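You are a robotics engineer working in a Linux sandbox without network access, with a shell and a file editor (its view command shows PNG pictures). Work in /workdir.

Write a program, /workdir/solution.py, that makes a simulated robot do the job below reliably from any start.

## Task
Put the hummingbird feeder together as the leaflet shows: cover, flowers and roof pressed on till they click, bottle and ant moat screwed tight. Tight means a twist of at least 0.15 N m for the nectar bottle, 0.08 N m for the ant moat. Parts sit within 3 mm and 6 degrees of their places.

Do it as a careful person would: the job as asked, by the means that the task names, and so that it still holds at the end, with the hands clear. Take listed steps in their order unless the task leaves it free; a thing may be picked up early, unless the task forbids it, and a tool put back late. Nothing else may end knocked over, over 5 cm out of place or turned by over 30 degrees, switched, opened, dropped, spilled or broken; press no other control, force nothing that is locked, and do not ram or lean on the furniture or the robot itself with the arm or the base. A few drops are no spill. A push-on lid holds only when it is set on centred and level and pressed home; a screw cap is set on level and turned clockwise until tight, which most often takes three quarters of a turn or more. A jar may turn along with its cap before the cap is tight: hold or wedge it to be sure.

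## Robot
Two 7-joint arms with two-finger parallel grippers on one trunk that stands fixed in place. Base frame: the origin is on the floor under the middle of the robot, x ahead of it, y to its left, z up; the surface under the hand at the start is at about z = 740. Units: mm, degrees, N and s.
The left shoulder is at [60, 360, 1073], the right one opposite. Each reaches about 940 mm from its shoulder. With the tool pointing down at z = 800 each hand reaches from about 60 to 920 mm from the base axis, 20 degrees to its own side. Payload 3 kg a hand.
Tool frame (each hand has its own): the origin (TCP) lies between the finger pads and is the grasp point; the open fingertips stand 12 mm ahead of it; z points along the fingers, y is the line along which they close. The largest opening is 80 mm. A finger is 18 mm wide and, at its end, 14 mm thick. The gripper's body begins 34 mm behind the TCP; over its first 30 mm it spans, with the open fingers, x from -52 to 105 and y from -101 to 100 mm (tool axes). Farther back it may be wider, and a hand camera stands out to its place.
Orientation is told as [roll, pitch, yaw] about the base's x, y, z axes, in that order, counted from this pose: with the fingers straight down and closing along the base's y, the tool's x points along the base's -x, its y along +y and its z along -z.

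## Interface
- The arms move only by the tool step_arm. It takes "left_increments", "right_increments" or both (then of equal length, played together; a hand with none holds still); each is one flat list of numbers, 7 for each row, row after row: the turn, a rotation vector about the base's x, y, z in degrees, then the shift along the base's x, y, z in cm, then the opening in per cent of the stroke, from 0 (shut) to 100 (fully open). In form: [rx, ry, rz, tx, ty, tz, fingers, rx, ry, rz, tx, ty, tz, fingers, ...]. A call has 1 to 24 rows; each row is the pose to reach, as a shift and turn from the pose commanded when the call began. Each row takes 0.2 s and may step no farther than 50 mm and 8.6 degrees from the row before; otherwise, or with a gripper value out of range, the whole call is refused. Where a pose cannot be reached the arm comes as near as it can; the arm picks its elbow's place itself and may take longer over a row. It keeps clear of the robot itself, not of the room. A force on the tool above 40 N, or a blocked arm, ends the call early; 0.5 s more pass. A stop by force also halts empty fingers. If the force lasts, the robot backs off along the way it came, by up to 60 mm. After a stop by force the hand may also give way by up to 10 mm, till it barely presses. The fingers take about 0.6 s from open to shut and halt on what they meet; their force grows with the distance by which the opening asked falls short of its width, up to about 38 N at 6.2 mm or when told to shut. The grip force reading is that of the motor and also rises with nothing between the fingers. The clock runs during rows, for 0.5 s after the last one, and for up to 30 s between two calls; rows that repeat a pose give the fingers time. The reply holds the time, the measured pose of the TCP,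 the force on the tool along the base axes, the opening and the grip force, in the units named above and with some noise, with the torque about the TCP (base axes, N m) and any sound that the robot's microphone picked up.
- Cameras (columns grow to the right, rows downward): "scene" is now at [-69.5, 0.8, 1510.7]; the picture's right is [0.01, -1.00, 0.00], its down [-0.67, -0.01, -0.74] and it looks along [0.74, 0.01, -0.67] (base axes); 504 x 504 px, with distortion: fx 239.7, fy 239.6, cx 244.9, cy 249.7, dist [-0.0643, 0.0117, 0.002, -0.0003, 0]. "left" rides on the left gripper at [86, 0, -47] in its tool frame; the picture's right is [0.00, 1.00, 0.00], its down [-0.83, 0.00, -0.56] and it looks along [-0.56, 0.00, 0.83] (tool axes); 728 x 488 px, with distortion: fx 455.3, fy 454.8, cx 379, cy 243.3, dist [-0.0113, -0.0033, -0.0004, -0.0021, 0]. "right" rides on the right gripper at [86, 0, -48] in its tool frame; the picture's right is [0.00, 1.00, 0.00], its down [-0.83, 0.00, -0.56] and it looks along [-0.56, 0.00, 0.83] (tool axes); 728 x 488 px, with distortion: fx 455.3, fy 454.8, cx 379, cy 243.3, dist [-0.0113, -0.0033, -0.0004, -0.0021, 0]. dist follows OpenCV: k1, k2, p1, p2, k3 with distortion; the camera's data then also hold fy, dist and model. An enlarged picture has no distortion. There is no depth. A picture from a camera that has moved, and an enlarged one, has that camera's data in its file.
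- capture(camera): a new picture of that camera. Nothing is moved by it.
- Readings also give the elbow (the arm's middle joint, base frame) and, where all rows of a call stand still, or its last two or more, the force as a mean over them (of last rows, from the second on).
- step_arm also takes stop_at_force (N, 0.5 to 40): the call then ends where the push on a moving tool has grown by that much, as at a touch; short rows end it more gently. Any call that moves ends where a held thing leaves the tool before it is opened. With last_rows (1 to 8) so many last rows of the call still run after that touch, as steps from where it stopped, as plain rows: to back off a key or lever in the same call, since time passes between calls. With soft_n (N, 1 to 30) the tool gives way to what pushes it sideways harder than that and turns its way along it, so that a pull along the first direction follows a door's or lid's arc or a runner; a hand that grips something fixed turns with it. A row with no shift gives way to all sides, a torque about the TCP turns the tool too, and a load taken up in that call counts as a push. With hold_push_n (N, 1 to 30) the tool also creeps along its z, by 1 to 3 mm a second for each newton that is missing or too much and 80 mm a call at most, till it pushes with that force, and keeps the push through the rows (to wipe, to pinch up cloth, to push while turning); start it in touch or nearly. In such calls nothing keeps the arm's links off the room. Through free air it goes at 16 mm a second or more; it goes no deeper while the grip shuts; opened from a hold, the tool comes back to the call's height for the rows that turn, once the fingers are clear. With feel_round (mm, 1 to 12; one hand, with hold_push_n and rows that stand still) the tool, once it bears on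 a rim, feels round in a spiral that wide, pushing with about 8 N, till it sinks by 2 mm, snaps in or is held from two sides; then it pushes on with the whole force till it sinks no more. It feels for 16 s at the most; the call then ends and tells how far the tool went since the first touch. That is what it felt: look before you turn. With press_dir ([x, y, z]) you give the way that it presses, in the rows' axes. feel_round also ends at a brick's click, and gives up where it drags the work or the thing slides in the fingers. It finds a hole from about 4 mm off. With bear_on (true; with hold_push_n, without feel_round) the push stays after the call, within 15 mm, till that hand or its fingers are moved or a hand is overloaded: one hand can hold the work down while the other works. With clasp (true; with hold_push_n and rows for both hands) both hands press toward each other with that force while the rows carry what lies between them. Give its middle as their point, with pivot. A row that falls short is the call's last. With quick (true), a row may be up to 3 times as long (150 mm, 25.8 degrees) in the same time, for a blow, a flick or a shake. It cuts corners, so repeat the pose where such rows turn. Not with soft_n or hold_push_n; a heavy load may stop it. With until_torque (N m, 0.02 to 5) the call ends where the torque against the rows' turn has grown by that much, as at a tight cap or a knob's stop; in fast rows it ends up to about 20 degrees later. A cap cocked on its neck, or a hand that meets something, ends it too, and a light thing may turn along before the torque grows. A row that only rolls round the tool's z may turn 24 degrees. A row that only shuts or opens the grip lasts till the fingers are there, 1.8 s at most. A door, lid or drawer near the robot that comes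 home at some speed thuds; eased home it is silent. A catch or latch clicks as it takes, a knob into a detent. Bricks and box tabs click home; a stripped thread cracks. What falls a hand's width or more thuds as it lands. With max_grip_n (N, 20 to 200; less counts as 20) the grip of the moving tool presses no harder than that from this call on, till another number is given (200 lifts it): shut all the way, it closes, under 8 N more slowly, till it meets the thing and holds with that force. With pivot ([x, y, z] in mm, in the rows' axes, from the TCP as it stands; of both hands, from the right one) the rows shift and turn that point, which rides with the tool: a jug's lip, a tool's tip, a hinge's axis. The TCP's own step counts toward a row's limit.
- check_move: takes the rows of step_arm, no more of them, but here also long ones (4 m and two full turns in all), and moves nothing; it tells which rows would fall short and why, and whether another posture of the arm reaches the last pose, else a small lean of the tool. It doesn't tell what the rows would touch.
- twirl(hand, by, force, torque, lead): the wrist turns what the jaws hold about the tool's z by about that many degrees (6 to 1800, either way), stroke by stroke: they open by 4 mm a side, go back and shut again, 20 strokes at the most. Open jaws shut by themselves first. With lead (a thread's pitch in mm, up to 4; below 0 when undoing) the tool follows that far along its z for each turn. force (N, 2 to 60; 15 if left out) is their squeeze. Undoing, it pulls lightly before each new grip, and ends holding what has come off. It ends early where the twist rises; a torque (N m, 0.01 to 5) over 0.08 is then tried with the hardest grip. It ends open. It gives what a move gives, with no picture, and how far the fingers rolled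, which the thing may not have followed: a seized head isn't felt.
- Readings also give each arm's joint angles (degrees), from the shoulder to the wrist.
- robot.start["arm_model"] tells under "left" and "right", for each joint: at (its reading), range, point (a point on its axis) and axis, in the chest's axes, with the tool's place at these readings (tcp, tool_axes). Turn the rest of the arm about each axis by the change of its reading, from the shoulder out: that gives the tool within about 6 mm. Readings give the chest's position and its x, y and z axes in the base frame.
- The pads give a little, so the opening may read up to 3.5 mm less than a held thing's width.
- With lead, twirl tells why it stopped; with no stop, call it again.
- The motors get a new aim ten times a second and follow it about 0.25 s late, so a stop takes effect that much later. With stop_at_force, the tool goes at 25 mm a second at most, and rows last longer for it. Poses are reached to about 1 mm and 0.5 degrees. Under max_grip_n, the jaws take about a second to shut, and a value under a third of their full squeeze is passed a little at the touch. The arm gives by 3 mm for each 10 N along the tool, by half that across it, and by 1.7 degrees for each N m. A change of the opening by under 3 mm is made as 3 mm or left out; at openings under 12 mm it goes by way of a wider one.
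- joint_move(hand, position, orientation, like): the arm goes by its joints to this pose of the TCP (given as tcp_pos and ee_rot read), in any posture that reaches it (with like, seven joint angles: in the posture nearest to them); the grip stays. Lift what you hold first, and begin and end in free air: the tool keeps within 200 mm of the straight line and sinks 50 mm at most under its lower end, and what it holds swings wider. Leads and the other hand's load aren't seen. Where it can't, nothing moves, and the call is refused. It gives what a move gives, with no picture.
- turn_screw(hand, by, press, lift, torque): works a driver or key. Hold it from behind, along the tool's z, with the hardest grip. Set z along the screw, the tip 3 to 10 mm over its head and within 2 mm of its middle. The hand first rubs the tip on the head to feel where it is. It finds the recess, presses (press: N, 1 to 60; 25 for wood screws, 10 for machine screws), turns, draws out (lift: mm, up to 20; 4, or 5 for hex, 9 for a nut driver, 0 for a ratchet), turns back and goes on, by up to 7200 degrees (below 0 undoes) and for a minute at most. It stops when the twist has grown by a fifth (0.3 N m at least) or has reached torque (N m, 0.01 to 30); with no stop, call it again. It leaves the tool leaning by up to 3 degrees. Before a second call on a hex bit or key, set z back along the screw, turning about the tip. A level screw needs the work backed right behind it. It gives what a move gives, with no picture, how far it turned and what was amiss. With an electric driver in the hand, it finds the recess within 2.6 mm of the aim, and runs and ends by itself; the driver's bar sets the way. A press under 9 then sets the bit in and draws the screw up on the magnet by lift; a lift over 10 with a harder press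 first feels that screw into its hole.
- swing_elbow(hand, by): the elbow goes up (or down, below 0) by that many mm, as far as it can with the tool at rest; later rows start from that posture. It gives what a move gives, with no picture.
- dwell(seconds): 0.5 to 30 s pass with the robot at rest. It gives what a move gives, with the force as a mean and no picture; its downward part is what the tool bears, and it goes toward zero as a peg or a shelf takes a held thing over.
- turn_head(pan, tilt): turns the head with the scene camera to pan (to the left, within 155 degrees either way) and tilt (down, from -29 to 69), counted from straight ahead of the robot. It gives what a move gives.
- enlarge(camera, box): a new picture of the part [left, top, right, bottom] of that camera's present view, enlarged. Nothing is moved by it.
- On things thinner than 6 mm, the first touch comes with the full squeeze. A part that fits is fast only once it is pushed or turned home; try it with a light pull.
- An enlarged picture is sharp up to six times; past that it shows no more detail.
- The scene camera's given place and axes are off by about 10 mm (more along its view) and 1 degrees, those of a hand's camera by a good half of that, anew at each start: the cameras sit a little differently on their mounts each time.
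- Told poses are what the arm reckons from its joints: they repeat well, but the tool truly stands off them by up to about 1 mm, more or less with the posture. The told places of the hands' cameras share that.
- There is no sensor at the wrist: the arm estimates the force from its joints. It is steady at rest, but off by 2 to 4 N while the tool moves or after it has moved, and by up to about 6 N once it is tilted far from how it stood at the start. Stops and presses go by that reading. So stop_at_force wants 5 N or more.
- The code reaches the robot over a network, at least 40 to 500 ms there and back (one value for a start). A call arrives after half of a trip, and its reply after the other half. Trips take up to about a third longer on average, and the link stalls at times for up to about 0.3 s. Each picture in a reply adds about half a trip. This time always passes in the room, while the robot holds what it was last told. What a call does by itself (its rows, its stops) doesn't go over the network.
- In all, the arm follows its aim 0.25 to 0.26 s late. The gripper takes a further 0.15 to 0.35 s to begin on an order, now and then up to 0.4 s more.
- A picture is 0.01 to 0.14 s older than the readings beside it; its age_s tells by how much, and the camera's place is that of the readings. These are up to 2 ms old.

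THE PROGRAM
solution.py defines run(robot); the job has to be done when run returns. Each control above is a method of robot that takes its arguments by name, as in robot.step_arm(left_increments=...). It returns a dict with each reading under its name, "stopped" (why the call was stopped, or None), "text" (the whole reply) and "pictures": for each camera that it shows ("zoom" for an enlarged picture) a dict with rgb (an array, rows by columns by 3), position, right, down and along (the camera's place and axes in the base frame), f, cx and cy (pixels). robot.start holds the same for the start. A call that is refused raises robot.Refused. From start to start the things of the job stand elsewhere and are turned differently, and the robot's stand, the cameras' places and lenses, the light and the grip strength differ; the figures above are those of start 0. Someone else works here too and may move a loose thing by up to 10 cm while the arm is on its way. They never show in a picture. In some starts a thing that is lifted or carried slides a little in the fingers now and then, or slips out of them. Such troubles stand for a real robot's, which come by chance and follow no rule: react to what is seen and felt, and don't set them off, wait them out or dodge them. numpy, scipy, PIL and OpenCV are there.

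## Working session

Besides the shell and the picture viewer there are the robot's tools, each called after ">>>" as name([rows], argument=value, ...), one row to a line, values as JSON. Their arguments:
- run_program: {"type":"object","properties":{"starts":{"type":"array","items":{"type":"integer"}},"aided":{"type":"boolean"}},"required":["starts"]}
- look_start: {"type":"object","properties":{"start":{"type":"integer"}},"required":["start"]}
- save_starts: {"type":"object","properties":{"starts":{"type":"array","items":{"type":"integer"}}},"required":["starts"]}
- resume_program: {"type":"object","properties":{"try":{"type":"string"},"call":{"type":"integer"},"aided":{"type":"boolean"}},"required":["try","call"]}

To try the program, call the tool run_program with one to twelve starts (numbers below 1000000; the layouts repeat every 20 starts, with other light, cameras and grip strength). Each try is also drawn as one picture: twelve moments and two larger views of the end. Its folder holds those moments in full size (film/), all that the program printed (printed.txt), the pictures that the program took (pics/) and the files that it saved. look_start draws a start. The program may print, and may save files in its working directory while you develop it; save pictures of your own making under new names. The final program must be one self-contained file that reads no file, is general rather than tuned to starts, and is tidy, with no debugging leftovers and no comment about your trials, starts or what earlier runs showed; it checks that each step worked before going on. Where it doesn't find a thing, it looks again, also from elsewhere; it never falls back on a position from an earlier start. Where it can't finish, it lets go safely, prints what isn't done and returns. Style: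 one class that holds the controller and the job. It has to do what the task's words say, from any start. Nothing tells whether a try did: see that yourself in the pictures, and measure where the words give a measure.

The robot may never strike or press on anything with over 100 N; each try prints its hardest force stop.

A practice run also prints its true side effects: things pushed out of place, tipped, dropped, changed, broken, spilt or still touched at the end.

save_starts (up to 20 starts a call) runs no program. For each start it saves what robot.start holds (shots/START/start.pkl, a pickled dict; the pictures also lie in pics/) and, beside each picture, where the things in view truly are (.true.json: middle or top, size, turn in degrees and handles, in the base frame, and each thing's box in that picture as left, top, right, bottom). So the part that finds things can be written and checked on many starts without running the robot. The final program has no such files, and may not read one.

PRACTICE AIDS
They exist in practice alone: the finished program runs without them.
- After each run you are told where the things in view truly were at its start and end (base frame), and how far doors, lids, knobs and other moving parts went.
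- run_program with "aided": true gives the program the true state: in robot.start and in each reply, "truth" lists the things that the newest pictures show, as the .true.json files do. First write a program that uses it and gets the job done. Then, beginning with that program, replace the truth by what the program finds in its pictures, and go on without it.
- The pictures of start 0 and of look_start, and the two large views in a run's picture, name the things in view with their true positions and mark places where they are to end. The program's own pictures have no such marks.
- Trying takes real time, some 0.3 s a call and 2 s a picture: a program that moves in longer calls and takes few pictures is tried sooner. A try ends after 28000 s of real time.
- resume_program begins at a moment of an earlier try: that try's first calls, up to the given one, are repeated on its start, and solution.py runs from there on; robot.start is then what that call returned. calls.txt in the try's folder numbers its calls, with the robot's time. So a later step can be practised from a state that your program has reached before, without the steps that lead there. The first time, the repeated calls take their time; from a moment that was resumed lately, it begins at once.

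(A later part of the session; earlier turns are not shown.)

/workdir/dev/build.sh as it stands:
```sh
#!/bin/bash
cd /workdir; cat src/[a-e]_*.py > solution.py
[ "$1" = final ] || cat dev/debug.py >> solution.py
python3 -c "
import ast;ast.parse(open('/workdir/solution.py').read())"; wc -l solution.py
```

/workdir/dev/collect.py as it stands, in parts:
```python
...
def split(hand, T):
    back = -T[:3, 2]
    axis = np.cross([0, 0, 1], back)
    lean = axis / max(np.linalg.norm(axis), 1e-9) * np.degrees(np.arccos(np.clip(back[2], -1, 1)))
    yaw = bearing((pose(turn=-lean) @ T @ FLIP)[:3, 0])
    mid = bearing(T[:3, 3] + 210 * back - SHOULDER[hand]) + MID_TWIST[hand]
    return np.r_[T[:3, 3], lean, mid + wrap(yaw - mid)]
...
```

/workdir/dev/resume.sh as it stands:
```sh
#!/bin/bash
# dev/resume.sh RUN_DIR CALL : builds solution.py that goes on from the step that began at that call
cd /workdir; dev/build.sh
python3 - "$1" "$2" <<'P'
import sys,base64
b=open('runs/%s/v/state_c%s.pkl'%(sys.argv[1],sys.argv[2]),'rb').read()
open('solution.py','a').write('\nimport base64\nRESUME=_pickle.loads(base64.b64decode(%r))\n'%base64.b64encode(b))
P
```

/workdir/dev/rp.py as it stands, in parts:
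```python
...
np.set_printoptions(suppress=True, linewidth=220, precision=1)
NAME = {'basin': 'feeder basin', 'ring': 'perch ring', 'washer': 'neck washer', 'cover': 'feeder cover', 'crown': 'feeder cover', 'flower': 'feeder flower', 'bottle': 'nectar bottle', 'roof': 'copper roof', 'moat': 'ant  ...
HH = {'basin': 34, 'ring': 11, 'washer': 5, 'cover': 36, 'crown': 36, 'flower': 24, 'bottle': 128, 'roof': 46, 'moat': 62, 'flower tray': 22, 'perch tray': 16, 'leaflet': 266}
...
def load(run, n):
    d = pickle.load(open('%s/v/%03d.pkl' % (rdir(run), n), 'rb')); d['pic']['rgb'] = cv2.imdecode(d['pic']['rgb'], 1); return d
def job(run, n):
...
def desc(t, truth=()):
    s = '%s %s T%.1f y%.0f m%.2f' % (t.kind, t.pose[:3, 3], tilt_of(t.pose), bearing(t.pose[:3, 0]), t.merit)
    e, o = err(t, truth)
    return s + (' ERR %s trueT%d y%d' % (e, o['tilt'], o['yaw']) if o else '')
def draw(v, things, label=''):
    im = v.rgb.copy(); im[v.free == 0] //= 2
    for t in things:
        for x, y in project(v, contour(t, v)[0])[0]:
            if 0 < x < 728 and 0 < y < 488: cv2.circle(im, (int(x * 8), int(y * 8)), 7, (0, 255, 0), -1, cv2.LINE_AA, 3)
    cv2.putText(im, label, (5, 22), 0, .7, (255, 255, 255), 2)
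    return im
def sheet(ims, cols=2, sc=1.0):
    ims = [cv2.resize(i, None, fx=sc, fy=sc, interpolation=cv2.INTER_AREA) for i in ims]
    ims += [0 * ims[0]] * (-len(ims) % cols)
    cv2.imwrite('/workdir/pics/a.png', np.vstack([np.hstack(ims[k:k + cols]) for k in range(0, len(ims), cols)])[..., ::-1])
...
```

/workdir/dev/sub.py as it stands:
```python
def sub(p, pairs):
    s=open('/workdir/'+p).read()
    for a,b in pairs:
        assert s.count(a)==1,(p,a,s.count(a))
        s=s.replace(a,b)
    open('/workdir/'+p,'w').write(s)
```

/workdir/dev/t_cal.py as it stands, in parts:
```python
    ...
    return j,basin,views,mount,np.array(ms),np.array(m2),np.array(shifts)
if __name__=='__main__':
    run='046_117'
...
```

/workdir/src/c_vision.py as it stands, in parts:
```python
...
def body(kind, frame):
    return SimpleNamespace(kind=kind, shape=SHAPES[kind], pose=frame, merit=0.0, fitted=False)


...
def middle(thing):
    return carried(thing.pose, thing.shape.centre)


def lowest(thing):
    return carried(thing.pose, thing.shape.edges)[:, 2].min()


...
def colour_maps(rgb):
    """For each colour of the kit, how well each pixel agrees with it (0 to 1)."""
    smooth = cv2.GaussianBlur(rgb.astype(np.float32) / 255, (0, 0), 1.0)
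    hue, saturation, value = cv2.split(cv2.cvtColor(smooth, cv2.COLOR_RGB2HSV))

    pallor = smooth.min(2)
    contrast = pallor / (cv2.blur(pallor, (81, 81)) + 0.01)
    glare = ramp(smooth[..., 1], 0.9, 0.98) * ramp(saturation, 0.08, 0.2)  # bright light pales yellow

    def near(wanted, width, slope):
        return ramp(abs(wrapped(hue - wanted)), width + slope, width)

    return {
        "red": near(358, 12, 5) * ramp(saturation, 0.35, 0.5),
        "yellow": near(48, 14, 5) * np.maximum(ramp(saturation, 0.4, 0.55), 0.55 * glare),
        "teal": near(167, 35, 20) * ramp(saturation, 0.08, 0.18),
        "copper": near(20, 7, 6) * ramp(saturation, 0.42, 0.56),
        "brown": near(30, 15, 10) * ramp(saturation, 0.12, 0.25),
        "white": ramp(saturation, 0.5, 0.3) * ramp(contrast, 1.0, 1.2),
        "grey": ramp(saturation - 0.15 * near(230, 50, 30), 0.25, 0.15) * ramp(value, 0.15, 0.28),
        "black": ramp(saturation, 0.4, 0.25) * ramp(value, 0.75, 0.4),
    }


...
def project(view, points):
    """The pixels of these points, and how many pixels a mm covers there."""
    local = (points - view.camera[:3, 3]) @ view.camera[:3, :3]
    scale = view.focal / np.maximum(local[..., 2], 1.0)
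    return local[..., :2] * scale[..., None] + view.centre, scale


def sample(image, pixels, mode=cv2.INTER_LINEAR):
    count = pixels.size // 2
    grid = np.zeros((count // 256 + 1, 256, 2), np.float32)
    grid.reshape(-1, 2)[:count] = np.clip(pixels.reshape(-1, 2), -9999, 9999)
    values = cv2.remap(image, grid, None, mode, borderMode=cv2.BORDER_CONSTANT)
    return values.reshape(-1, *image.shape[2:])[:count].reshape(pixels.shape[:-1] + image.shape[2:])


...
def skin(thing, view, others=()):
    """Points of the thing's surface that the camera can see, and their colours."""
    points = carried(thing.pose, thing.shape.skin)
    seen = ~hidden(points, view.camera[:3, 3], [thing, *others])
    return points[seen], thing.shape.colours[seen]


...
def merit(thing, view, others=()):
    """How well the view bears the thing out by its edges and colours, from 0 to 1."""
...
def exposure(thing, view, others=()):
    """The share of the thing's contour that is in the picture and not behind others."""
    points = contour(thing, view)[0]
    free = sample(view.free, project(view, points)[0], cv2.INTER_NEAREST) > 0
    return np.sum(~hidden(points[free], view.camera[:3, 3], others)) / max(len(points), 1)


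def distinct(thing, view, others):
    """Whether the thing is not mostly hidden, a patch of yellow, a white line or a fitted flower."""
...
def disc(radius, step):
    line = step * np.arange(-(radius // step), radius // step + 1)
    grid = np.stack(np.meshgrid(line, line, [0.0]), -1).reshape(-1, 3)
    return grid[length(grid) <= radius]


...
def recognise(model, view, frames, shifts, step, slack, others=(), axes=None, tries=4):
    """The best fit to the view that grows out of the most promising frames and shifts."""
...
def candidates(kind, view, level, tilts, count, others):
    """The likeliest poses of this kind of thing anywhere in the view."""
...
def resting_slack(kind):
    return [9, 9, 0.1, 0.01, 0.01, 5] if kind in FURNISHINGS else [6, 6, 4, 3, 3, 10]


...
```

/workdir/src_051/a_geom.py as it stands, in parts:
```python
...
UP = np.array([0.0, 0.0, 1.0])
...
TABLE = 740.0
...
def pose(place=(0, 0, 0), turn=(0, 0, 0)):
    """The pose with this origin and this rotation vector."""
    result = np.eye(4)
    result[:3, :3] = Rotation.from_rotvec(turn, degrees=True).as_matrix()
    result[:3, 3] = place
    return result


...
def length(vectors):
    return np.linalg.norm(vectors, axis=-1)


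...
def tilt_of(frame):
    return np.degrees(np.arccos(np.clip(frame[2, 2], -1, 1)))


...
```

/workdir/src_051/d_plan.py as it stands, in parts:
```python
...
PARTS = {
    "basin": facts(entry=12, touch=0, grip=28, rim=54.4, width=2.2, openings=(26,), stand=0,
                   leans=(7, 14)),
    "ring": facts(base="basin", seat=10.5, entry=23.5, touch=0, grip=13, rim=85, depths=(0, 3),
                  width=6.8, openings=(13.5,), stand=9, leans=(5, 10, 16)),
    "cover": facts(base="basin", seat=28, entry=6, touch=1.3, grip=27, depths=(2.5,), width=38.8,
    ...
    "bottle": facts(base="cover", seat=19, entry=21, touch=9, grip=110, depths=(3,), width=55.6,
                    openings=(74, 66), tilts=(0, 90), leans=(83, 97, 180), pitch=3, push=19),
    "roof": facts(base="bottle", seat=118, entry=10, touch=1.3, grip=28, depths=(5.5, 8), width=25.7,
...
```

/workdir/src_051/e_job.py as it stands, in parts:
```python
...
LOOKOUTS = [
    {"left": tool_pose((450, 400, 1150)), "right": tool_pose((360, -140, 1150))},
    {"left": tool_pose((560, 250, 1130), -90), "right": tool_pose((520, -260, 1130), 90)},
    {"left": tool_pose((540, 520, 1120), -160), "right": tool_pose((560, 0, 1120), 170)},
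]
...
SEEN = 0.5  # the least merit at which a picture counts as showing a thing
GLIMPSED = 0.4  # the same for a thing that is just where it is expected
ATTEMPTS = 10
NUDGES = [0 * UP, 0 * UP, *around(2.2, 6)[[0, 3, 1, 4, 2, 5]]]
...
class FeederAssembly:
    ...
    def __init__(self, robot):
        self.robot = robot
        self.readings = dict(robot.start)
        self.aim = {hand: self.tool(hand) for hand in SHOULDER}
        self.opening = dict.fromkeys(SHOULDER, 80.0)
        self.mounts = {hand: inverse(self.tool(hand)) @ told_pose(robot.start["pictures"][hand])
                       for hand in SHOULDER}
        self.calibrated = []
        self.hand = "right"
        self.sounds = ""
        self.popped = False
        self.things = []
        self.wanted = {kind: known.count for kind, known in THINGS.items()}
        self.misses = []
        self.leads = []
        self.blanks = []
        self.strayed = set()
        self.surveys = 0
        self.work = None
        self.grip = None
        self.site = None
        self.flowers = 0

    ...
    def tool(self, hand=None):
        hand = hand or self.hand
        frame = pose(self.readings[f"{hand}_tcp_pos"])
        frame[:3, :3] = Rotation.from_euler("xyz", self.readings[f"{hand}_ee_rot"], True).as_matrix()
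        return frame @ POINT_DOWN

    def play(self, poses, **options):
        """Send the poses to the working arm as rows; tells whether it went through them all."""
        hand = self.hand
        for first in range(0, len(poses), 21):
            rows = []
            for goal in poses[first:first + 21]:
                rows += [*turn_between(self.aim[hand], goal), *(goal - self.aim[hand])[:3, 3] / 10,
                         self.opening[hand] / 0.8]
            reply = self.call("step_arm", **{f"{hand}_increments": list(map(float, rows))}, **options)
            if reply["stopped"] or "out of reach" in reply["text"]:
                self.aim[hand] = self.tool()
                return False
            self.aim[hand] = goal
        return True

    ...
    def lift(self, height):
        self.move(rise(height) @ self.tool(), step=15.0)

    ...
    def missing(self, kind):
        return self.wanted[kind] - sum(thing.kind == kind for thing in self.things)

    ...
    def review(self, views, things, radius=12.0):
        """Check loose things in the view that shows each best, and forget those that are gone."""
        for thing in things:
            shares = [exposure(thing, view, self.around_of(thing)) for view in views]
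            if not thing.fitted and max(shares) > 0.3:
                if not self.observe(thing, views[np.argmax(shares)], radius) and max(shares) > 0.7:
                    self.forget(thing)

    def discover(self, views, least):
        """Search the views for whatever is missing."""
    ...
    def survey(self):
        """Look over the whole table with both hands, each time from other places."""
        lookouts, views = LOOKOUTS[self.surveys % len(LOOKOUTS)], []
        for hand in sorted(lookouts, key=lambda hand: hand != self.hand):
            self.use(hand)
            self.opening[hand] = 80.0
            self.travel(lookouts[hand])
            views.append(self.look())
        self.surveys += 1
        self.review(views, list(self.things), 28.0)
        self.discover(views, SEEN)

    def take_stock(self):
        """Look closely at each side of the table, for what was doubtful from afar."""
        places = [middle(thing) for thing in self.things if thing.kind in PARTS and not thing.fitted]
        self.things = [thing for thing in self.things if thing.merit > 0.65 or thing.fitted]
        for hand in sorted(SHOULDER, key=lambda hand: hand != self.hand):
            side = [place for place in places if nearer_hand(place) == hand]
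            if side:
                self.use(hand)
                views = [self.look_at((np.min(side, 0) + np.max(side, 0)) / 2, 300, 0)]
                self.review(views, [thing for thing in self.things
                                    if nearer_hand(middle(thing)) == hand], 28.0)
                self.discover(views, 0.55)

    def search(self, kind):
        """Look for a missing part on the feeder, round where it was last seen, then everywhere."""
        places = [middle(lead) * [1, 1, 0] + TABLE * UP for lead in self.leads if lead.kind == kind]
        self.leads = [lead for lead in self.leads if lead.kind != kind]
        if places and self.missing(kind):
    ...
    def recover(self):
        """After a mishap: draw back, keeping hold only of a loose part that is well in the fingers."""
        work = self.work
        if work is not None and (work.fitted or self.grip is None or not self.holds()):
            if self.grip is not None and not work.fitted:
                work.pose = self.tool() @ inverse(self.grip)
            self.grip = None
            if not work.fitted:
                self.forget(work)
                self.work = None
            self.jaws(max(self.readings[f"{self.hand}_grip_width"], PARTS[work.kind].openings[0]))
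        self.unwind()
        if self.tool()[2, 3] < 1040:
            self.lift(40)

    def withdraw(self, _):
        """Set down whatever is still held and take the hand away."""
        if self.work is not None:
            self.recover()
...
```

View /workdir/pics/a.png

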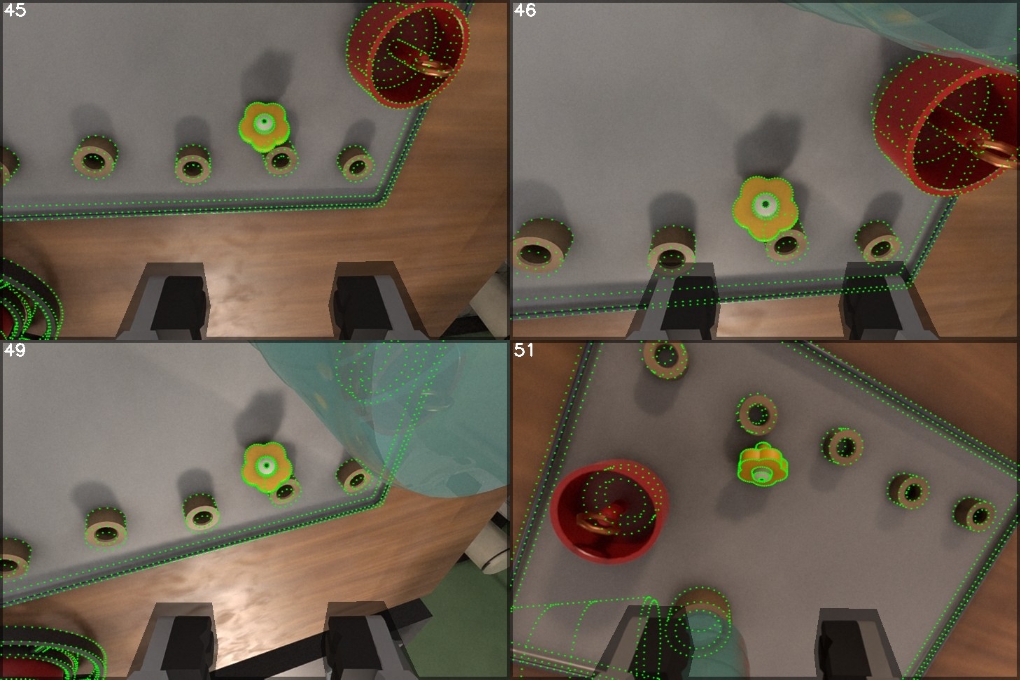

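```bash
cd /workdir && sed -n '1,16p;44,56p' runs/051_start148/log.txt | sed -E "s/ +/ /g" | cut -c1-150; grep -H "new bottle" runs/04[267]_*/log.txt runs/051_*/log.txt | sed -E "s/ +/ /g; s/runs.//; s/.log.txt: [0-9.]+//" | awk '{print}' | grep -v " T[0-4]\.[0-9] " | cut -c1-120;  grep -h "new bottle" runs/04[267]_*/log.txt runs/051_*/log.txt | grep -o "m0.*" | sort | tr '\n' ' '
```

```text
 0.0 c0 ===== stand_basin basin
 2.4 c2 LOOK 1 right [ 359.2 -140.1 1149.3] tw-81 sl0 j7 28.3 cpu0
 7.5 c5 LOOK 2 left [ 449.3 400.2 1150.1] tw39 sl0 j7 -3.9 cpu0
 7.5 c5 new basin [770.6 204.1 737.1] T1.0 y-0 m0.88
 7.5 c5 new ring [717.8 590.5 751.4] T0.2 y-26 m0.83
 7.5 c5 new cover [751.4 0. 744. ] T0.1 y-35 m0.78
 7.5 c5 new roof [752.7 438.9 743.3] T0.2 y-0 m0.78
 7.5 c5 new moat [ 711.3 -195.4 736.4] T3.1 y-0 m0.77
 7.5 c5 new washer [627.3 456.7 752. ] T3.0 y-0 m0.78
 7.5 c5 new flower [446. -39.2 740.4] T1.3 y31 m0.86
 7.5 c5 new flower [607.4 -36.2 743.4] T1.3 y-30 m0.85
 7.5 c5 new flower [ 627.6 -200.7 742.3] T1.5 y-34 m0.84
 7.5 c5 new flower [632.8 26.3 742.4] T0.7 y16 m0.80
 7.5 c5 new flower [ 643.7 -133.1 747.4] T49.0 y-172 m0.68
 7.5 c5 new leaflet [931.8 257.9 740. ] T0.0 y7 m0.83
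 7.5 c5 new perch tray [709.7 545.6 740. ] T0.0 y-8 m0.80
 116.5 c44 observe True moat [ 710.8 -184.4 742.4] T0.0 y0 m0.89
 116.5 c44 observe True flower [446.2 -31.1 737. ] T0.0 y-38 m0.86
 116.5 c44 observe True flower [608. -27.1 743.2] T0.0 y-30 m0.89
 116.5 c44 observe True flower [ 628.2 -191. 745.9] T0.0 y-34 m0.88
 116.5 c44 observe True flower [ 648. -124.5 747.4] T50.0 y162 m0.62
 139.0 c47 LOOK 16 left [ 633.2 375. 1060.5] tw-6 sl0 j7 -53.2 cpu95
 139.0 c47 observe True roof [756.4 434.4 745.6] T0.0 y0 m0.81
 139.0 c47 observe True flower [628.2 24.6 741.2] T0.0 y18 m0.84
 139.0 c47 new bottle [ 828.9 -258.9 783.7] T92.4 y113 m0.71
 139.0 c47 new flower tray [709. -77.4 740. ] T0.0 y-0 m0.71
 139.0 c47 ===== lay_in ring
 139.0 c47 plan left ring [717.8 590.5 751.4] T0.2 y-26 m0.83 cost14.4 open14 slant0 pitch0 gz16.0 tw-15
 155.6 c49 LOOK 17 left [658.4 529.1 877.5] tw-15 sl0 j7 -72.9 cpu110
051_start148 c47 new bottle [ 828.9 -258.9 783.7] T92.4 y113 m0.71
m0.52 m0.56 m0.57 m0.59 m0.59 m0.59 m0.60 m0.61 m0.62 m0.62 m0.62 m0.62 m0.63 m0.64 m0.64 m0.65 m0.65 m0.65 m0.65 m0.65 m0.65 m0.67 m0.67 m0.68 m0.68 m0.68 m0.69 m0.69 m0.69 m0.69 m0.69 m0.69 m0.69 m0.70 m0.70 m0.70 m0.70 m0.70 m0.70 m0.70 m0.71 m0.71 m0.71 m0.71 m0.71 m0.71 m0.72 m0.72 m0.72 m0.72 m0.73 m0.74 m0.75 m0.75 m0.75 m0.76 m0.78 m0.78 m0.79 m0.79 m0.80 m0.80 m0.81 m0.82 m0.90 
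```

```bash
cd /workdir && cat > /tmp/t3.py <<'E'
exec(open('dev/rp.py').read())
ims=[]
for n in (1,15,16):
    j,v=job('051_148',n)
    c=candidates('bottle',v,TABLE+4,(0,90),3,j.things)
    for t in c: print(n,desc(t),'exp %.2f'%exposure(t,v),distinct(t,v,j.things),'low %.0f'%lowest(t))
    tr=body('bottle',pose((770,-115,744))); tr.merit=merit(tr,v); print('  true',tr.merit,exposure(tr,v))
    f=recognise(tr,v,[np.eye(4)],np.array([770,-115,744])+disc(20,2),2,resting_slack('bottle')); print('  fit',desc(f))
    ims.append(draw(v,c[:1],str(n)))
sheet(ims,2,0.8)
E
python3 /tmp/t3.py
```

```text
1 bottle [ 764.4 -126.1  743.9] T1.3 y-0 m0.45 exp 1.00 True low 744
1 bottle [ 898.8 -128.6  782.1] T91.8 y178 m0.39 exp 1.00 True low 750
1 bottle [ 938.8 -108.6  776.3] T87.3 y9 m0.28 exp 1.00 True low 750
  true 0.12514420800176637 1.0
  fit bottle [ 764.1 -125.9  744.7] T0.7 y0 m0.44
15 bottle [ 769.9 -115.2  744.5] T0.2 y-0 m0.53 exp 1.00 True low 744
15 bottle [871.7 -38.7 769. ] T86.1 y38 m0.35 exp 1.00 True low 744
15 bottle [ 800.3 -117.4  776.2] T92.1 y112 m0.23 exp 1.00 True low 744
  true 0.5201224456428631 1.0
  fit bottle [ 770.  -115.2  744.6] T0.2 y-0 m0.53
16 bottle [ 828.9 -258.9  783.7] T92.4 y113 m0.71 exp 0.56 True low 750
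16 bottle [ 768.6 -114.3  739.9] T5.0 y0 m0.59 exp 0.54 True low 739
16 bottle [ 827.8 -305.9  769.3] T88.4 y-72 m0.53 exp 0.37 True low 743
  true 0.5364416479570217 0.5333333333333333
  fit bottle [ 767.6 -114.8  740.2] T4.2 y0 m0.58
```

View /workdir/pics/a.png

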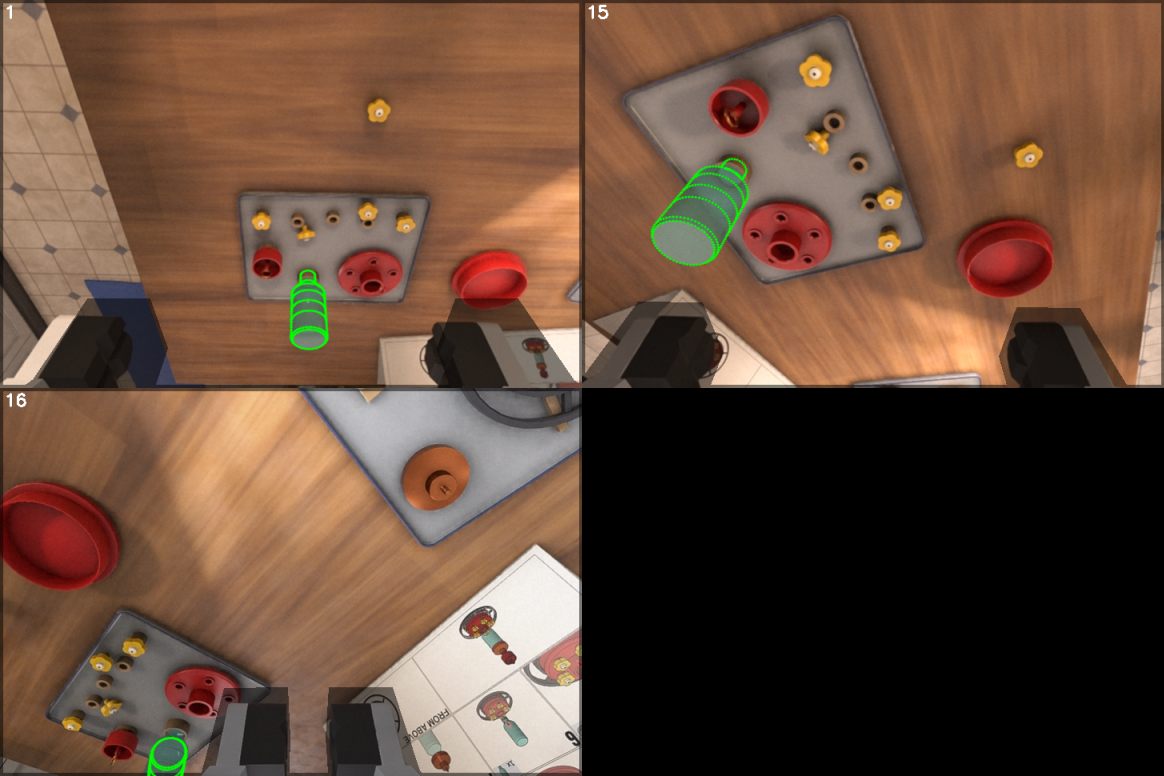

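```bash
cd /workdir && cat > /tmp/t4.py <<'E'
exec(open('dev/rp.py').read())
import re,json,multiprocessing as mp
def truth(s):
    for f in sorted(glob.glob(f'shots/{s%20}/pics/*.true.json')):
        d=json.load(open(f)); d=d['things'] if isinstance(d,dict) else d
        for o in d:
            if o['name']=='nectar bottle': return np.array(o['centre'],float)
def one(d):
    s=int(d.split('start')[1]); run=os.path.basename(d).replace('start','')
    ns=[]
    for l in open(d+'/log.txt'):
        if 'lay_in ring' in l: break
        if ' LOOK ' in l: ns.append(int(l.split('LOOK')[1].split()[0]))
    out=[]; T=truth(s)
    for k,n in enumerate(ns[:2]+ns[-2:]):
        j,v=job(run,n); others=[t for t in j.things if t.kind!='bottle']
        for t in candidates('bottle',v,TABLE+4,(0,90),3,others):
            ok=length(middle(t)-T)<28 and tilt_of(t.pose)<12
            out.append((run,n,k,v.hand if 0 else j.hand,ok,t.merit,exposure(t,v),tilt_of(t.pose),lowest(t)))
    return out
if __name__=='__main__':
    ds=sorted(glob.glob('runs/04[267]_start*')+glob.glob('runs/051_start*'))
    with mp.Pool(2) as p: R=sum(p.map(one,ds),[])
    pickle.dump(R,open(sys.argv[1],'wb'))
E
cat > /tmp/t5.py <<'E'
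import pickle,sys,numpy as np
R=pickle.load(open(sys.argv[1],'rb'))
for k in range(4):
    tr=sorted(r[5] for r in R if r[2]==k and r[4] and r[6]>.55); 
    print('view',k,'true',len(tr),np.round(tr[:7],2),'median',np.round(np.median(tr),2) if tr else None)
    fa=sorted([r for r in R if r[2]==k and not r[4] and r[6]>.55],key=lambda r:-r[5])[:6]
    print('   false',[(r[0],r[1],round(r[5],2),'e%.2f T%.0f'%(r[6],r[7])) for r in fa])
print('true exposure', np.round(sorted(r[6] for r in R if r[4] and r[3]=='right')[:8],2))
E
OMP_NUM_THREADS=1 timeout 570 python3 /tmp/t4.py /tmp/b0.pkl; python3 /tmp/t5.py /tmp/b0.pkl | sed 's/np.float64//g'
```

```text
view 0 true 48 [0.45 0.52 0.56 0.57 0.59 0.59 0.59] median 0.67
   false [('047_129', 1, (0.6), 'e1.00 T90'), ('051_139', 1, (0.57), 'e1.00 T88'), ('051_145', 1, (0.56), 'e1.00 T88'), ('042_109', 1, (0.56), 'e1.00 T90'), ('042_109', 1, (0.55), 'e1.00 T90'), ('047_130', 1, (0.55), 'e1.00 T91')]
view 1 true 0 [] median None
   false [('047_134', 2, (0.41), 'e1.00 T3'), ('047_134', 2, (0.4), 'e1.00 T2'), ('042_111', 2, (0.34), 'e0.59 T3'), ('046_119', 2, (0.2), 'e1.00 T2'), ('046_119', 2, (0.19), 'e1.00 T6'), ('046_119', 2, (0.18), 'e1.00 T89')]
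view 2 true 48 [0.43 0.53 0.67 0.68 0.69 0.7  0.71] median 0.78
   false [('051_145', 15, (0.51), 'e1.00 T92'), ('042_109', 15, (0.48), 'e1.00 T89'), ('046_126', 18, (0.48), 'e1.00 T86'), ('042_110', 15, (0.48), 'e1.00 T88'), ('051_143', 15, (0.48), 'e1.00 T88'), ('046_112', 15, (0.47), 'e1.00 T89')]
view 3 true 3 [0.66 0.67 0.74] median 0.67
   false [('051_148', 16, (0.71), 'e0.56 T92'), ('047_131', 16, (0.69), 'e0.73 T92'), ('042_101', 16, (0.68), 'e0.64 T90'), ('047_132', 19, (0.67), 'e0.87 T87'), ('046_112', 16, (0.65), 'e0.80 T87'), ('051_141', 16, (0.65), 'e0.67 T91')]
true exposure [1. 1. 1. 1. 1. 1. 1. 1.]
```

```bash
cd /workdir && cat > /tmp/t6.py <<'E'
exec(open('/tmp/t4.py').read().split("def one")[0])
R=pickle.load(open('/tmp/b0.pkl','rb'))
W=sorted([r for r in R if r[4] and r[2] in (0,2)],key=lambda r:r[5])
ims=[]
for r in W[:8]+W[-2:]:
    j,v=job(r[0],r[1]); T=truth(int(r[0][4:]))
    f=recognise(body('bottle',np.eye(4)),v,[np.eye(4)],T-64*UP+disc(24,2),2,resting_slack('bottle'))
    px=project(v,skin(f,v)[0])[0]; c=sample(cv2.GaussianBlur(v.rgb.astype(np.float32),(0,0),1),px)
    tl=sample(v.colours['teal'],px).mean(); hsv=cv2.cvtColor(c[None]/255,cv2.COLOR_RGB2HSV)[0]
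    print(r[0],r[1],'m%.2f teal %.2f edges %.2f'%(f.merit,tl,f.merit/1.2/np.sqrt(tl)),'rgb',np.median(c,0),'hue',np.percentile(hsv[:,0],[20,50,80]),'sat',np.percentile(hsv[:,1]*100,[20,50,80]),'G/R',np.percentile(100*c[:,1]/c[:,0],[20,50,80]))
    x,y=project(v,middle(f))[0].astype(int); ims.append(cv2.resize(cv2.getRectSubPix(v.rgb,(200,200),(int(x),int(y))),None,fx=1,fy=1))
sheet(ims,5,1)
E
python3 /tmp/t6.py
```

```text
051_145 15 m0.79 teal 0.71 edges 0.78 rgb [112.  136.9 127.4] hue [ 77.6 162.6 171. ] sat [14.5 23.1 32. ] G/R [102.  128.2 145.4]
051_148 1 m0.44 teal 0.32 edges 0.64 rgb [ 95.8 107.8  91.3] hue [ 39.3 105.3 131.8] sat [13.3 18.9 27.4] G/R [ 93.5 111.2 124.6]
046_116 1 m0.51 teal 0.40 edges 0.68 rgb [ 92.1 105.2  92.1] hue [ 45.5 124.  144. ] sat [10.5 17.3 26.6] G/R [ 97.7 112.8 124. ]
051_148 15 m0.53 teal 0.39 edges 0.72 rgb [ 95.  108.9  94.1] hue [ 34.5 110.9 142.9] sat [11.8 20.9 26. ] G/R [ 87.8 111.1 128.7]
042_104 1 m0.56 teal 0.59 edges 0.61 rgb [ 85.9 100.9  93.8] hue [ 48.8 152.8 160.5] sat [14.1 21.2 26.8] G/R [ 96.8 120.7 130.9]
042_111 1 m0.57 teal 0.61 edges 0.61 rgb [105.5 131.3 114.9] hue [ 55.4 144.4 153. ] sat [17.3 23.7 29.5] G/R [ 98.9 124.6 136.9]
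046_117 1 m0.62 teal 0.52 edges 0.72 rgb [103.  122.6 111.7] hue [ 61.6 153.4 165.1] sat [11.6 21.5 31. ] G/R [100.3 114.9 135.2]
046_114 1 m0.60 teal 0.63 edges 0.62 rgb [101.2 123.4 105.1] hue [ 53.1 140.3 151.4] sat [17.1 23.6 29.2] G/R [ 97.5 128.  134.7]
047_130 18 m0.86 teal 0.79 edges 0.81 rgb [72.2 98.5 98. ] hue [173.2 178.8 183.8] sat [16.6 25.2 36. ] G/R [113.  131.4 155.6]
042_108 15 m0.81 teal 0.77 edges 0.77 rgb [ 82.9 113.2 109.4] hue [149.6 171.9 174.3] sat [15.7 25.1 35.5] G/R [109.7 131.3 154.6]
```

View /workdir/pics/a.png

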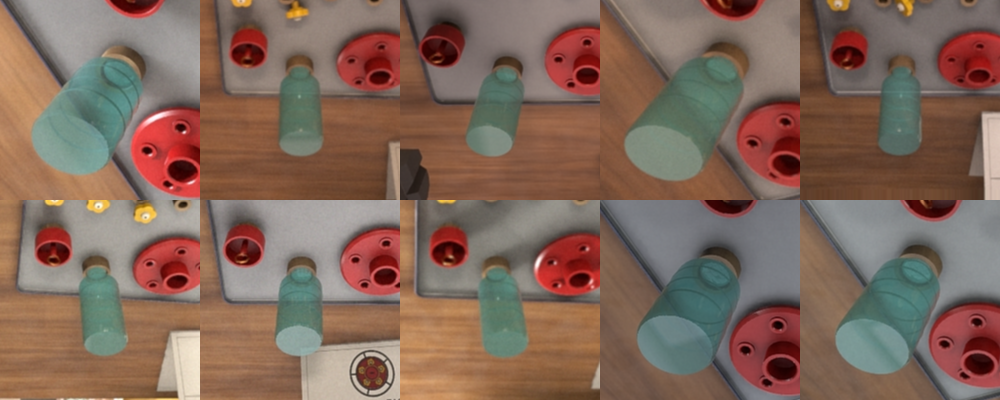

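```bash
cd /workdir && grep -n -i "limit" runs/051_start148/calls.txt | head -2 | cut -c1-400; cat > /tmp/p2.py <<'E'
exec(open('dev/sub.py').read())
sub('src/c_vision.py',[('near(167, 35, 20)','near(147, 55, 20)')])
sub('src/d_plan.py',[('openings=(74, 66), tilts=(0, 90), leans=(83, 97, 180), pitch=3','openings=(74, 66), leans=(90, 83, 97, 180), pitch=3')])
sub('src/e_job.py',[
('''        self.review(views, list(self.things), 28.0)
        self.discover(views, SEEN)
''','''        self.review(views, list(self.things), 28.0)
        self.discover(views, SEEN)
        if self.surveys > 1:
            self.strayed.update(filter(self.missing, PARTS))
'''),
('''                self.discover(views, 0.55)

''','''                self.discover(views, 0.55)
        for _ in LOOKOUTS:
            if self.missing("bottle"):  # it stands so tall that the hands have to know of it
                self.survey()

'''),
('''        self.popped = False
''','''        self.popped = False
        self.bumped = False
'''),
('''            if reply["stopped"] or "out of reach" in reply["text"]:
''','''            if reply["stopped"] or "out of reach" in reply["text"]:
                self.bumped = "passed its limit" in reply["text"]
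'''),
('''        if self.tool()[2, 3] < 1040:
            self.lift(40)
''','''        if self.tool()[2, 3] < 1040:
            self.lift(40)
        if self.bumped and self.work is None:  # something is not where it is thought to be
            self.bumped = False
            self.survey()
'''),
])
E
python3 /tmp/p2.py; sed -i 's/(0,90),3/(0,),3/' /tmp/t4.py; OMP_NUM_THREADS=1 timeout 570 python3 /tmp/t4.py /tmp/b1.pkl; python3 /tmp/t5.py /tmp/b1.pkl | sed 's/np.float64//g'
```

```text
view 0 true 58 [0.3  0.3  0.33 0.34 0.35 0.36 0.37] median 0.67
   false [('047_129', 1, (0.47), 'e1.00 T2'), ('042_109', 1, (0.47), 'e1.00 T1'), ('046_113', 1, (0.44), 'e1.00 T1'), ('047_131', 1, (0.42), 'e1.00 T2'), ('051_140', 1, (0.41), 'e1.00 T1'), ('047_133', 1, (0.41), 'e1.00 T1')]
view 1 true 0 [] median None
   false [('047_134', 2, (0.41), 'e1.00 T3'), ('047_134', 2, (0.4), 'e1.00 T2'), ('042_111', 2, (0.36), 'e0.57 T1'), ('046_119', 2, (0.2), 'e1.00 T2'), ('046_119', 2, (0.19), 'e1.00 T6'), ('047_138', 2, (0.18), 'e1.00 T1')]
view 2 true 48 [0.6  0.67 0.7  0.71 0.71 0.71 0.75] median 0.79
   false [('042_108', 15, (0.3), 'e1.00 T3'), ('042_104', 15, (0.3), 'e1.00 T5'), ('051_144', 15, (0.3), 'e1.00 T5'), ('046_123', 15, (0.29), 'e1.00 T5'), ('046_115', 15, (0.28), 'e1.00 T2'), ('047_133', 15, (0.26), 'e1.00 T1')]
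view 3 true 5 [0.61 0.66 0.68 0.72 0.74] median 0.68
   false [('051_144', 16, (0.41), 'e0.63 T5'), ('051_147', 16, (0.39), 'e0.61 T7'), ('046_112', 16, (0.38), 'e0.67 T4'), ('051_149', 16, (0.37), 'e0.56 T6'), ('042_111', 16, (0.36), 'e0.80 T3'), ('042_104', 16, (0.35), 'e0.58 T7')]
true exposure [1. 1. 1. 1. 1. 1. 1. 1.]
```

```bash
cd /workdir; diff -r src_051 src; python3 - <<'E'
import pickle,numpy as np,collections
R=pickle.load(open('/tmp/b1.pkl','rb'))
for k in (0,2):
    b=collections.defaultdict(float)
    for r in R:
        if r[2]==k and r[4]: b[r[0]]=max(b[r[0]],r[5])
    print(k,len(b),[(n,round(float(m),2)) for n,m in sorted(b.items(),key=lambda x:x[1])[:6]])
E
grep -n "passed its limit" runs/051_start148/log.txt | head -1 | cut -c130-420; sed -n 188,191p runs/051_start148/calls.txt | cut -c1-200
```

```text
diff -r src_051/c_vision.py src/c_vision.py
39c39
<         "teal": near(167, 35, 20) * ramp(saturation, 0.08, 0.18),
---
>         "teal": near(147, 55, 20) * ramp(saturation, 0.08, 0.18),
diff -r src_051/d_plan.py src/d_plan.py
24c24
<                     openings=(74, 66), tilts=(0, 90), leans=(83, 97, 180), pitch=3, push=19),
---
>                     openings=(74, 66), leans=(90, 83, 97, 180), pitch=3, push=19),
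diff -r src_051/e_job.py src/e_job.py
36a37
>         self.bumped = False
73a75
>                 self.bumped = "passed its limit" in reply["text"]
302a305,306
>         if self.surveys > 1:
>             self.strayed.update(filter(self.missing, PARTS))
315a320,322
>         for _ in LOOKOUTS:
>             if self.missing("bottle"):  # it stands so tall that the hands have to know of it
>                 self.survey()
781a789,791
>         if self.bumped and self.work is None:  # something is not where it is thought to be
>             self.bumped = False
>             self.survey()
0 48 [('051_148', 0.55), ('046_116', 0.57), ('042_104', 0.57), ('046_117', 0.6), ('042_111', 0.61), ('042_103', 0.61)]
2 48 [('051_148', 0.6), ('042_104', 0.67), ('046_116', 0.7), ('042_102', 0.71), ('042_103', 0.71), ('047_137', 0.71)]
pped in row 2 (left hand): the force on the tool passed its limit at 48 N (the readings are from after the stop); the commanded pose is now the measured one']
188 420.9 s enlarge
189 425.6 s step_arm
190 427.2 s step_arm
191 437.2 s step_arm
```

```bash
cd /workdir && f() { sed -E "s/ +/ /g" | cut -c1-${1:-130}; }; awk '$1>440 && $1<680' runs/051_start145/log.txt | grep -E "plan|FORGET|site" | awk '{k=$3$4; if(k!=p)print; p=k}' | f; echo; awk '$1>440 && $1<660' runs/051_start146/log.txt | grep -E "FORGET|RAISE|left the tool|reach|new " | sed -E 's/F \[.* w/w/' | f 220; grep -B1 RAISE runs/051_start142/log.txt | sed -E 's/F \[.* w/w/' | f 220
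```

```text
 454.5 c195 plan left flower [ 446.6 -221.2 764.3] T160.3 y-169 m0.88 cost137.0 open40 slant16 pitch144 gz7.3 tw-87
 480.5 c201 site [680. 210. 740.]
 497.1 c206 FORGET flower [675.9 222.6 760.2] T111.2 y-33 m0.88
 501.2 c209 plan left flower [681.3 200.9 764.6] T155.8 y-53 m0.79 cost125.0 open40 slant24 pitch132 gz8.7 tw-1
 548.9 c217 site [680. 210. 740.]
 562.0 c221 FORGET flower [675.9 224.4 753.5] T86.9 y26 m0.84
 566.1 c224 plan left flower [675.7 222.6 755.2] T88.6 y26 m0.76 cost68.6 open40 slant29 pitch60 gz17.4 tw-7
 617.3 c232 site [680. 210. 740.]
 630.0 c236 FORGET flower [678.3 215.4 742.5] T23.9 y87 m0.73
 633.9 c239 plan left flower [679.9 211.6 747.8] T47.8 y142 m0.62 cost20.3 open40 slant18 pitch30 gz20.6 tw14

 462.0 c199 ARM right {} [628.5, 84.1, 784.6] [0.2, 41.8, 112.5] w 0.0 ['stopped in row 15 (right hand): the held thing left the tool; the commanded pose is now the measured one']
 462.0 c199 RAISE move RuntimeError('the arm was stopped on its way')
 462.0 c199 FORGET flower [627.1 87.4 766.7] T30.1 y133 m0.88
 476.1 c205 new flower [680.1 44.9 765.8] T157.1 y-147 m0.81
 547.6 c218 FORGET flower [678.1 134. 759. ] T105.2 y-29 m0.95
 547.6 c218 RAISE hover RuntimeError('the flower needs another grip')
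 551.3 c221 new flower [675. 152.5 747.5] T50.7 y85 m0.71
 580.5 c224 FORGET perch tray [542.8 407.3 740. ] T0.0 y15 m0.67
 580.5 c224 new perch tray [593.2 429. 740. ] T0.0 y15 m0.70
 639.9 c247 ARM left {} [549.9, 315.3, 765.6] [-0.1, 0.1, -0.2] w 18.4 ['stopped in row 1 (left hand): the held thing left the tool; the commanded pose is now the measured one']
 643.7 c249 ARM left {} [550.0, 315.0, 796.1] [-0.1, -0.1, -0.3] w 23.0 ['stopped in row 5 (left hand): the held thing left the tool; the commanded pose is now the measured one']
 643.7 c249 RAISE move RuntimeError('the arm was stopped on its way')
 643.7 c249 FORGET washer [550.3 315. 782.4] T0.2 y-0 m0.80
 655.2 c255 new washer [547.8 312.5 746.5] T11.0 y-99 m0.76
 482.7 c218 ARM left {} [526.5, 450.8, 767.6] [0.1, -0.1, -17.8] w 23.4 ['stopped in row 1 (left hand): the held thing left the tool; the commanded pose is now the measured one']
 482.7 c218 RAISE move RuntimeError('the arm was stopped on its way')
```

```bash
cd /workdir && sed -i 's/^ATTEMPTS = 10/ATTEMPTS = 14/' src/e_job.py && cp -r src src_052
dev/resume.sh 051_start148 182
```

```text
1717 solution.py
```

>>> resume_program(try="051_start148", call=182)

```text
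start 148: the program ran to its end; ended at 1087 s after 328 calls; force stops 1, the hardest at 44 N; side effects: none; picture: runs/052_start148/film.png
truly, at the start (base frame, mm): feeder basin middle [763.0, 211.0, 757.0], turned 38.0 degrees; perch ring middle [724.0, 586.0, 757.0], turned -99.0 degrees; neck washer middle [633.0, 453.0, 754.0], turned -99.0 degrees; feeder cover middle [755.0, -5.0, 762.0], turned -90.0 degrees; feeder flower middle [628.0, 32.0, 759.0], turned -90.0 degrees; feeder flower middle [447.0, -35.0, 752.0], turned 142.0 degrees; feeder flower middle [607.0, -29.0, 756.0], turned 7.0 degrees; feeder flower middle [657.0, -123.0, 755.0], turned -10.0 degrees; feeder flower middle [628.0, -192.0, 759.0], turned 2.0 degrees; nectar bottle middle [770.0, -115.0, 808.0], turned -90.0 degrees; copper roof middle [756.0, 434.0, 769.0], turned -99.0 degrees; ant moat middle [710.0, -185.0, 775.0], turned -90.0 degrees; flower tray middle [710.0, -80.0, 751.0], turned -90.0 degrees; perch tray middle [717.0, 541.0, 748.0], turned -99.0 degrees
truly, at the end (base frame, mm): feeder basin middle [508.0, 120.0, 757.0], turned -86.0 degrees; perch ring middle [509.0, 120.0, 756.0], turned -118.0 degrees; neck washer middle [508.0, 121.0, 784.0], turned -145.0 degrees; feeder cover middle [508.0, 120.0, 786.0], turned -58.0 degrees; feeder flower middle [523.0, 157.0, 788.0], turned -103.0 degrees; feeder flower middle [548.0, 117.0, 788.0], turned -147.0 degrees; feeder flower middle [474.0, 99.0, 788.0], turned -118.0 degrees; feeder flower middle [517.0, 81.0, 788.0], turned 114.0 degrees; feeder flower middle [477.0, 146.0, 788.0], turned 85.0 degrees; nectar bottle middle [508.0, 120.0, 851.0], turned -140.0 degrees; copper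 roof middle [508.0, 120.0, 928.0], turned 18.0 degrees; ant moat middle [508.0, 120.0, 970.0], turned 88.0 degrees
Mishap: the arm was stopped on its way.
The feeder is assembled.
```

```bash
cd /workdir && grep -E "RAISE|FORGET|new " runs/052_start148/log.txt | sed -E "s/ +/ /g" | cut -c1-110 | head -8; dev/build.sh final; cp solution.py final_053.py; grep -n "open(\|pickle\|truth\|import" solution.py
```

```text
 424.3 c7 RAISE move RuntimeError('the arm was stopped on its way')
 436.8 c13 FORGET bottle [ 828.9 -258.9 783.7] T92.4 y113 m0.71
 436.8 c13 new bottle [ 768.3 -119.5 745.5] T1.1 y-0 m0.68
1598 solution.py
6:from contextlib import suppress
7:from copy import copy
8:from itertools import product
9:from types import SimpleNamespace
11:import cv2
12:import numpy as np
13:from scipy.spatial import cKDTree
14:from scipy.spatial.transform import Rotation
```

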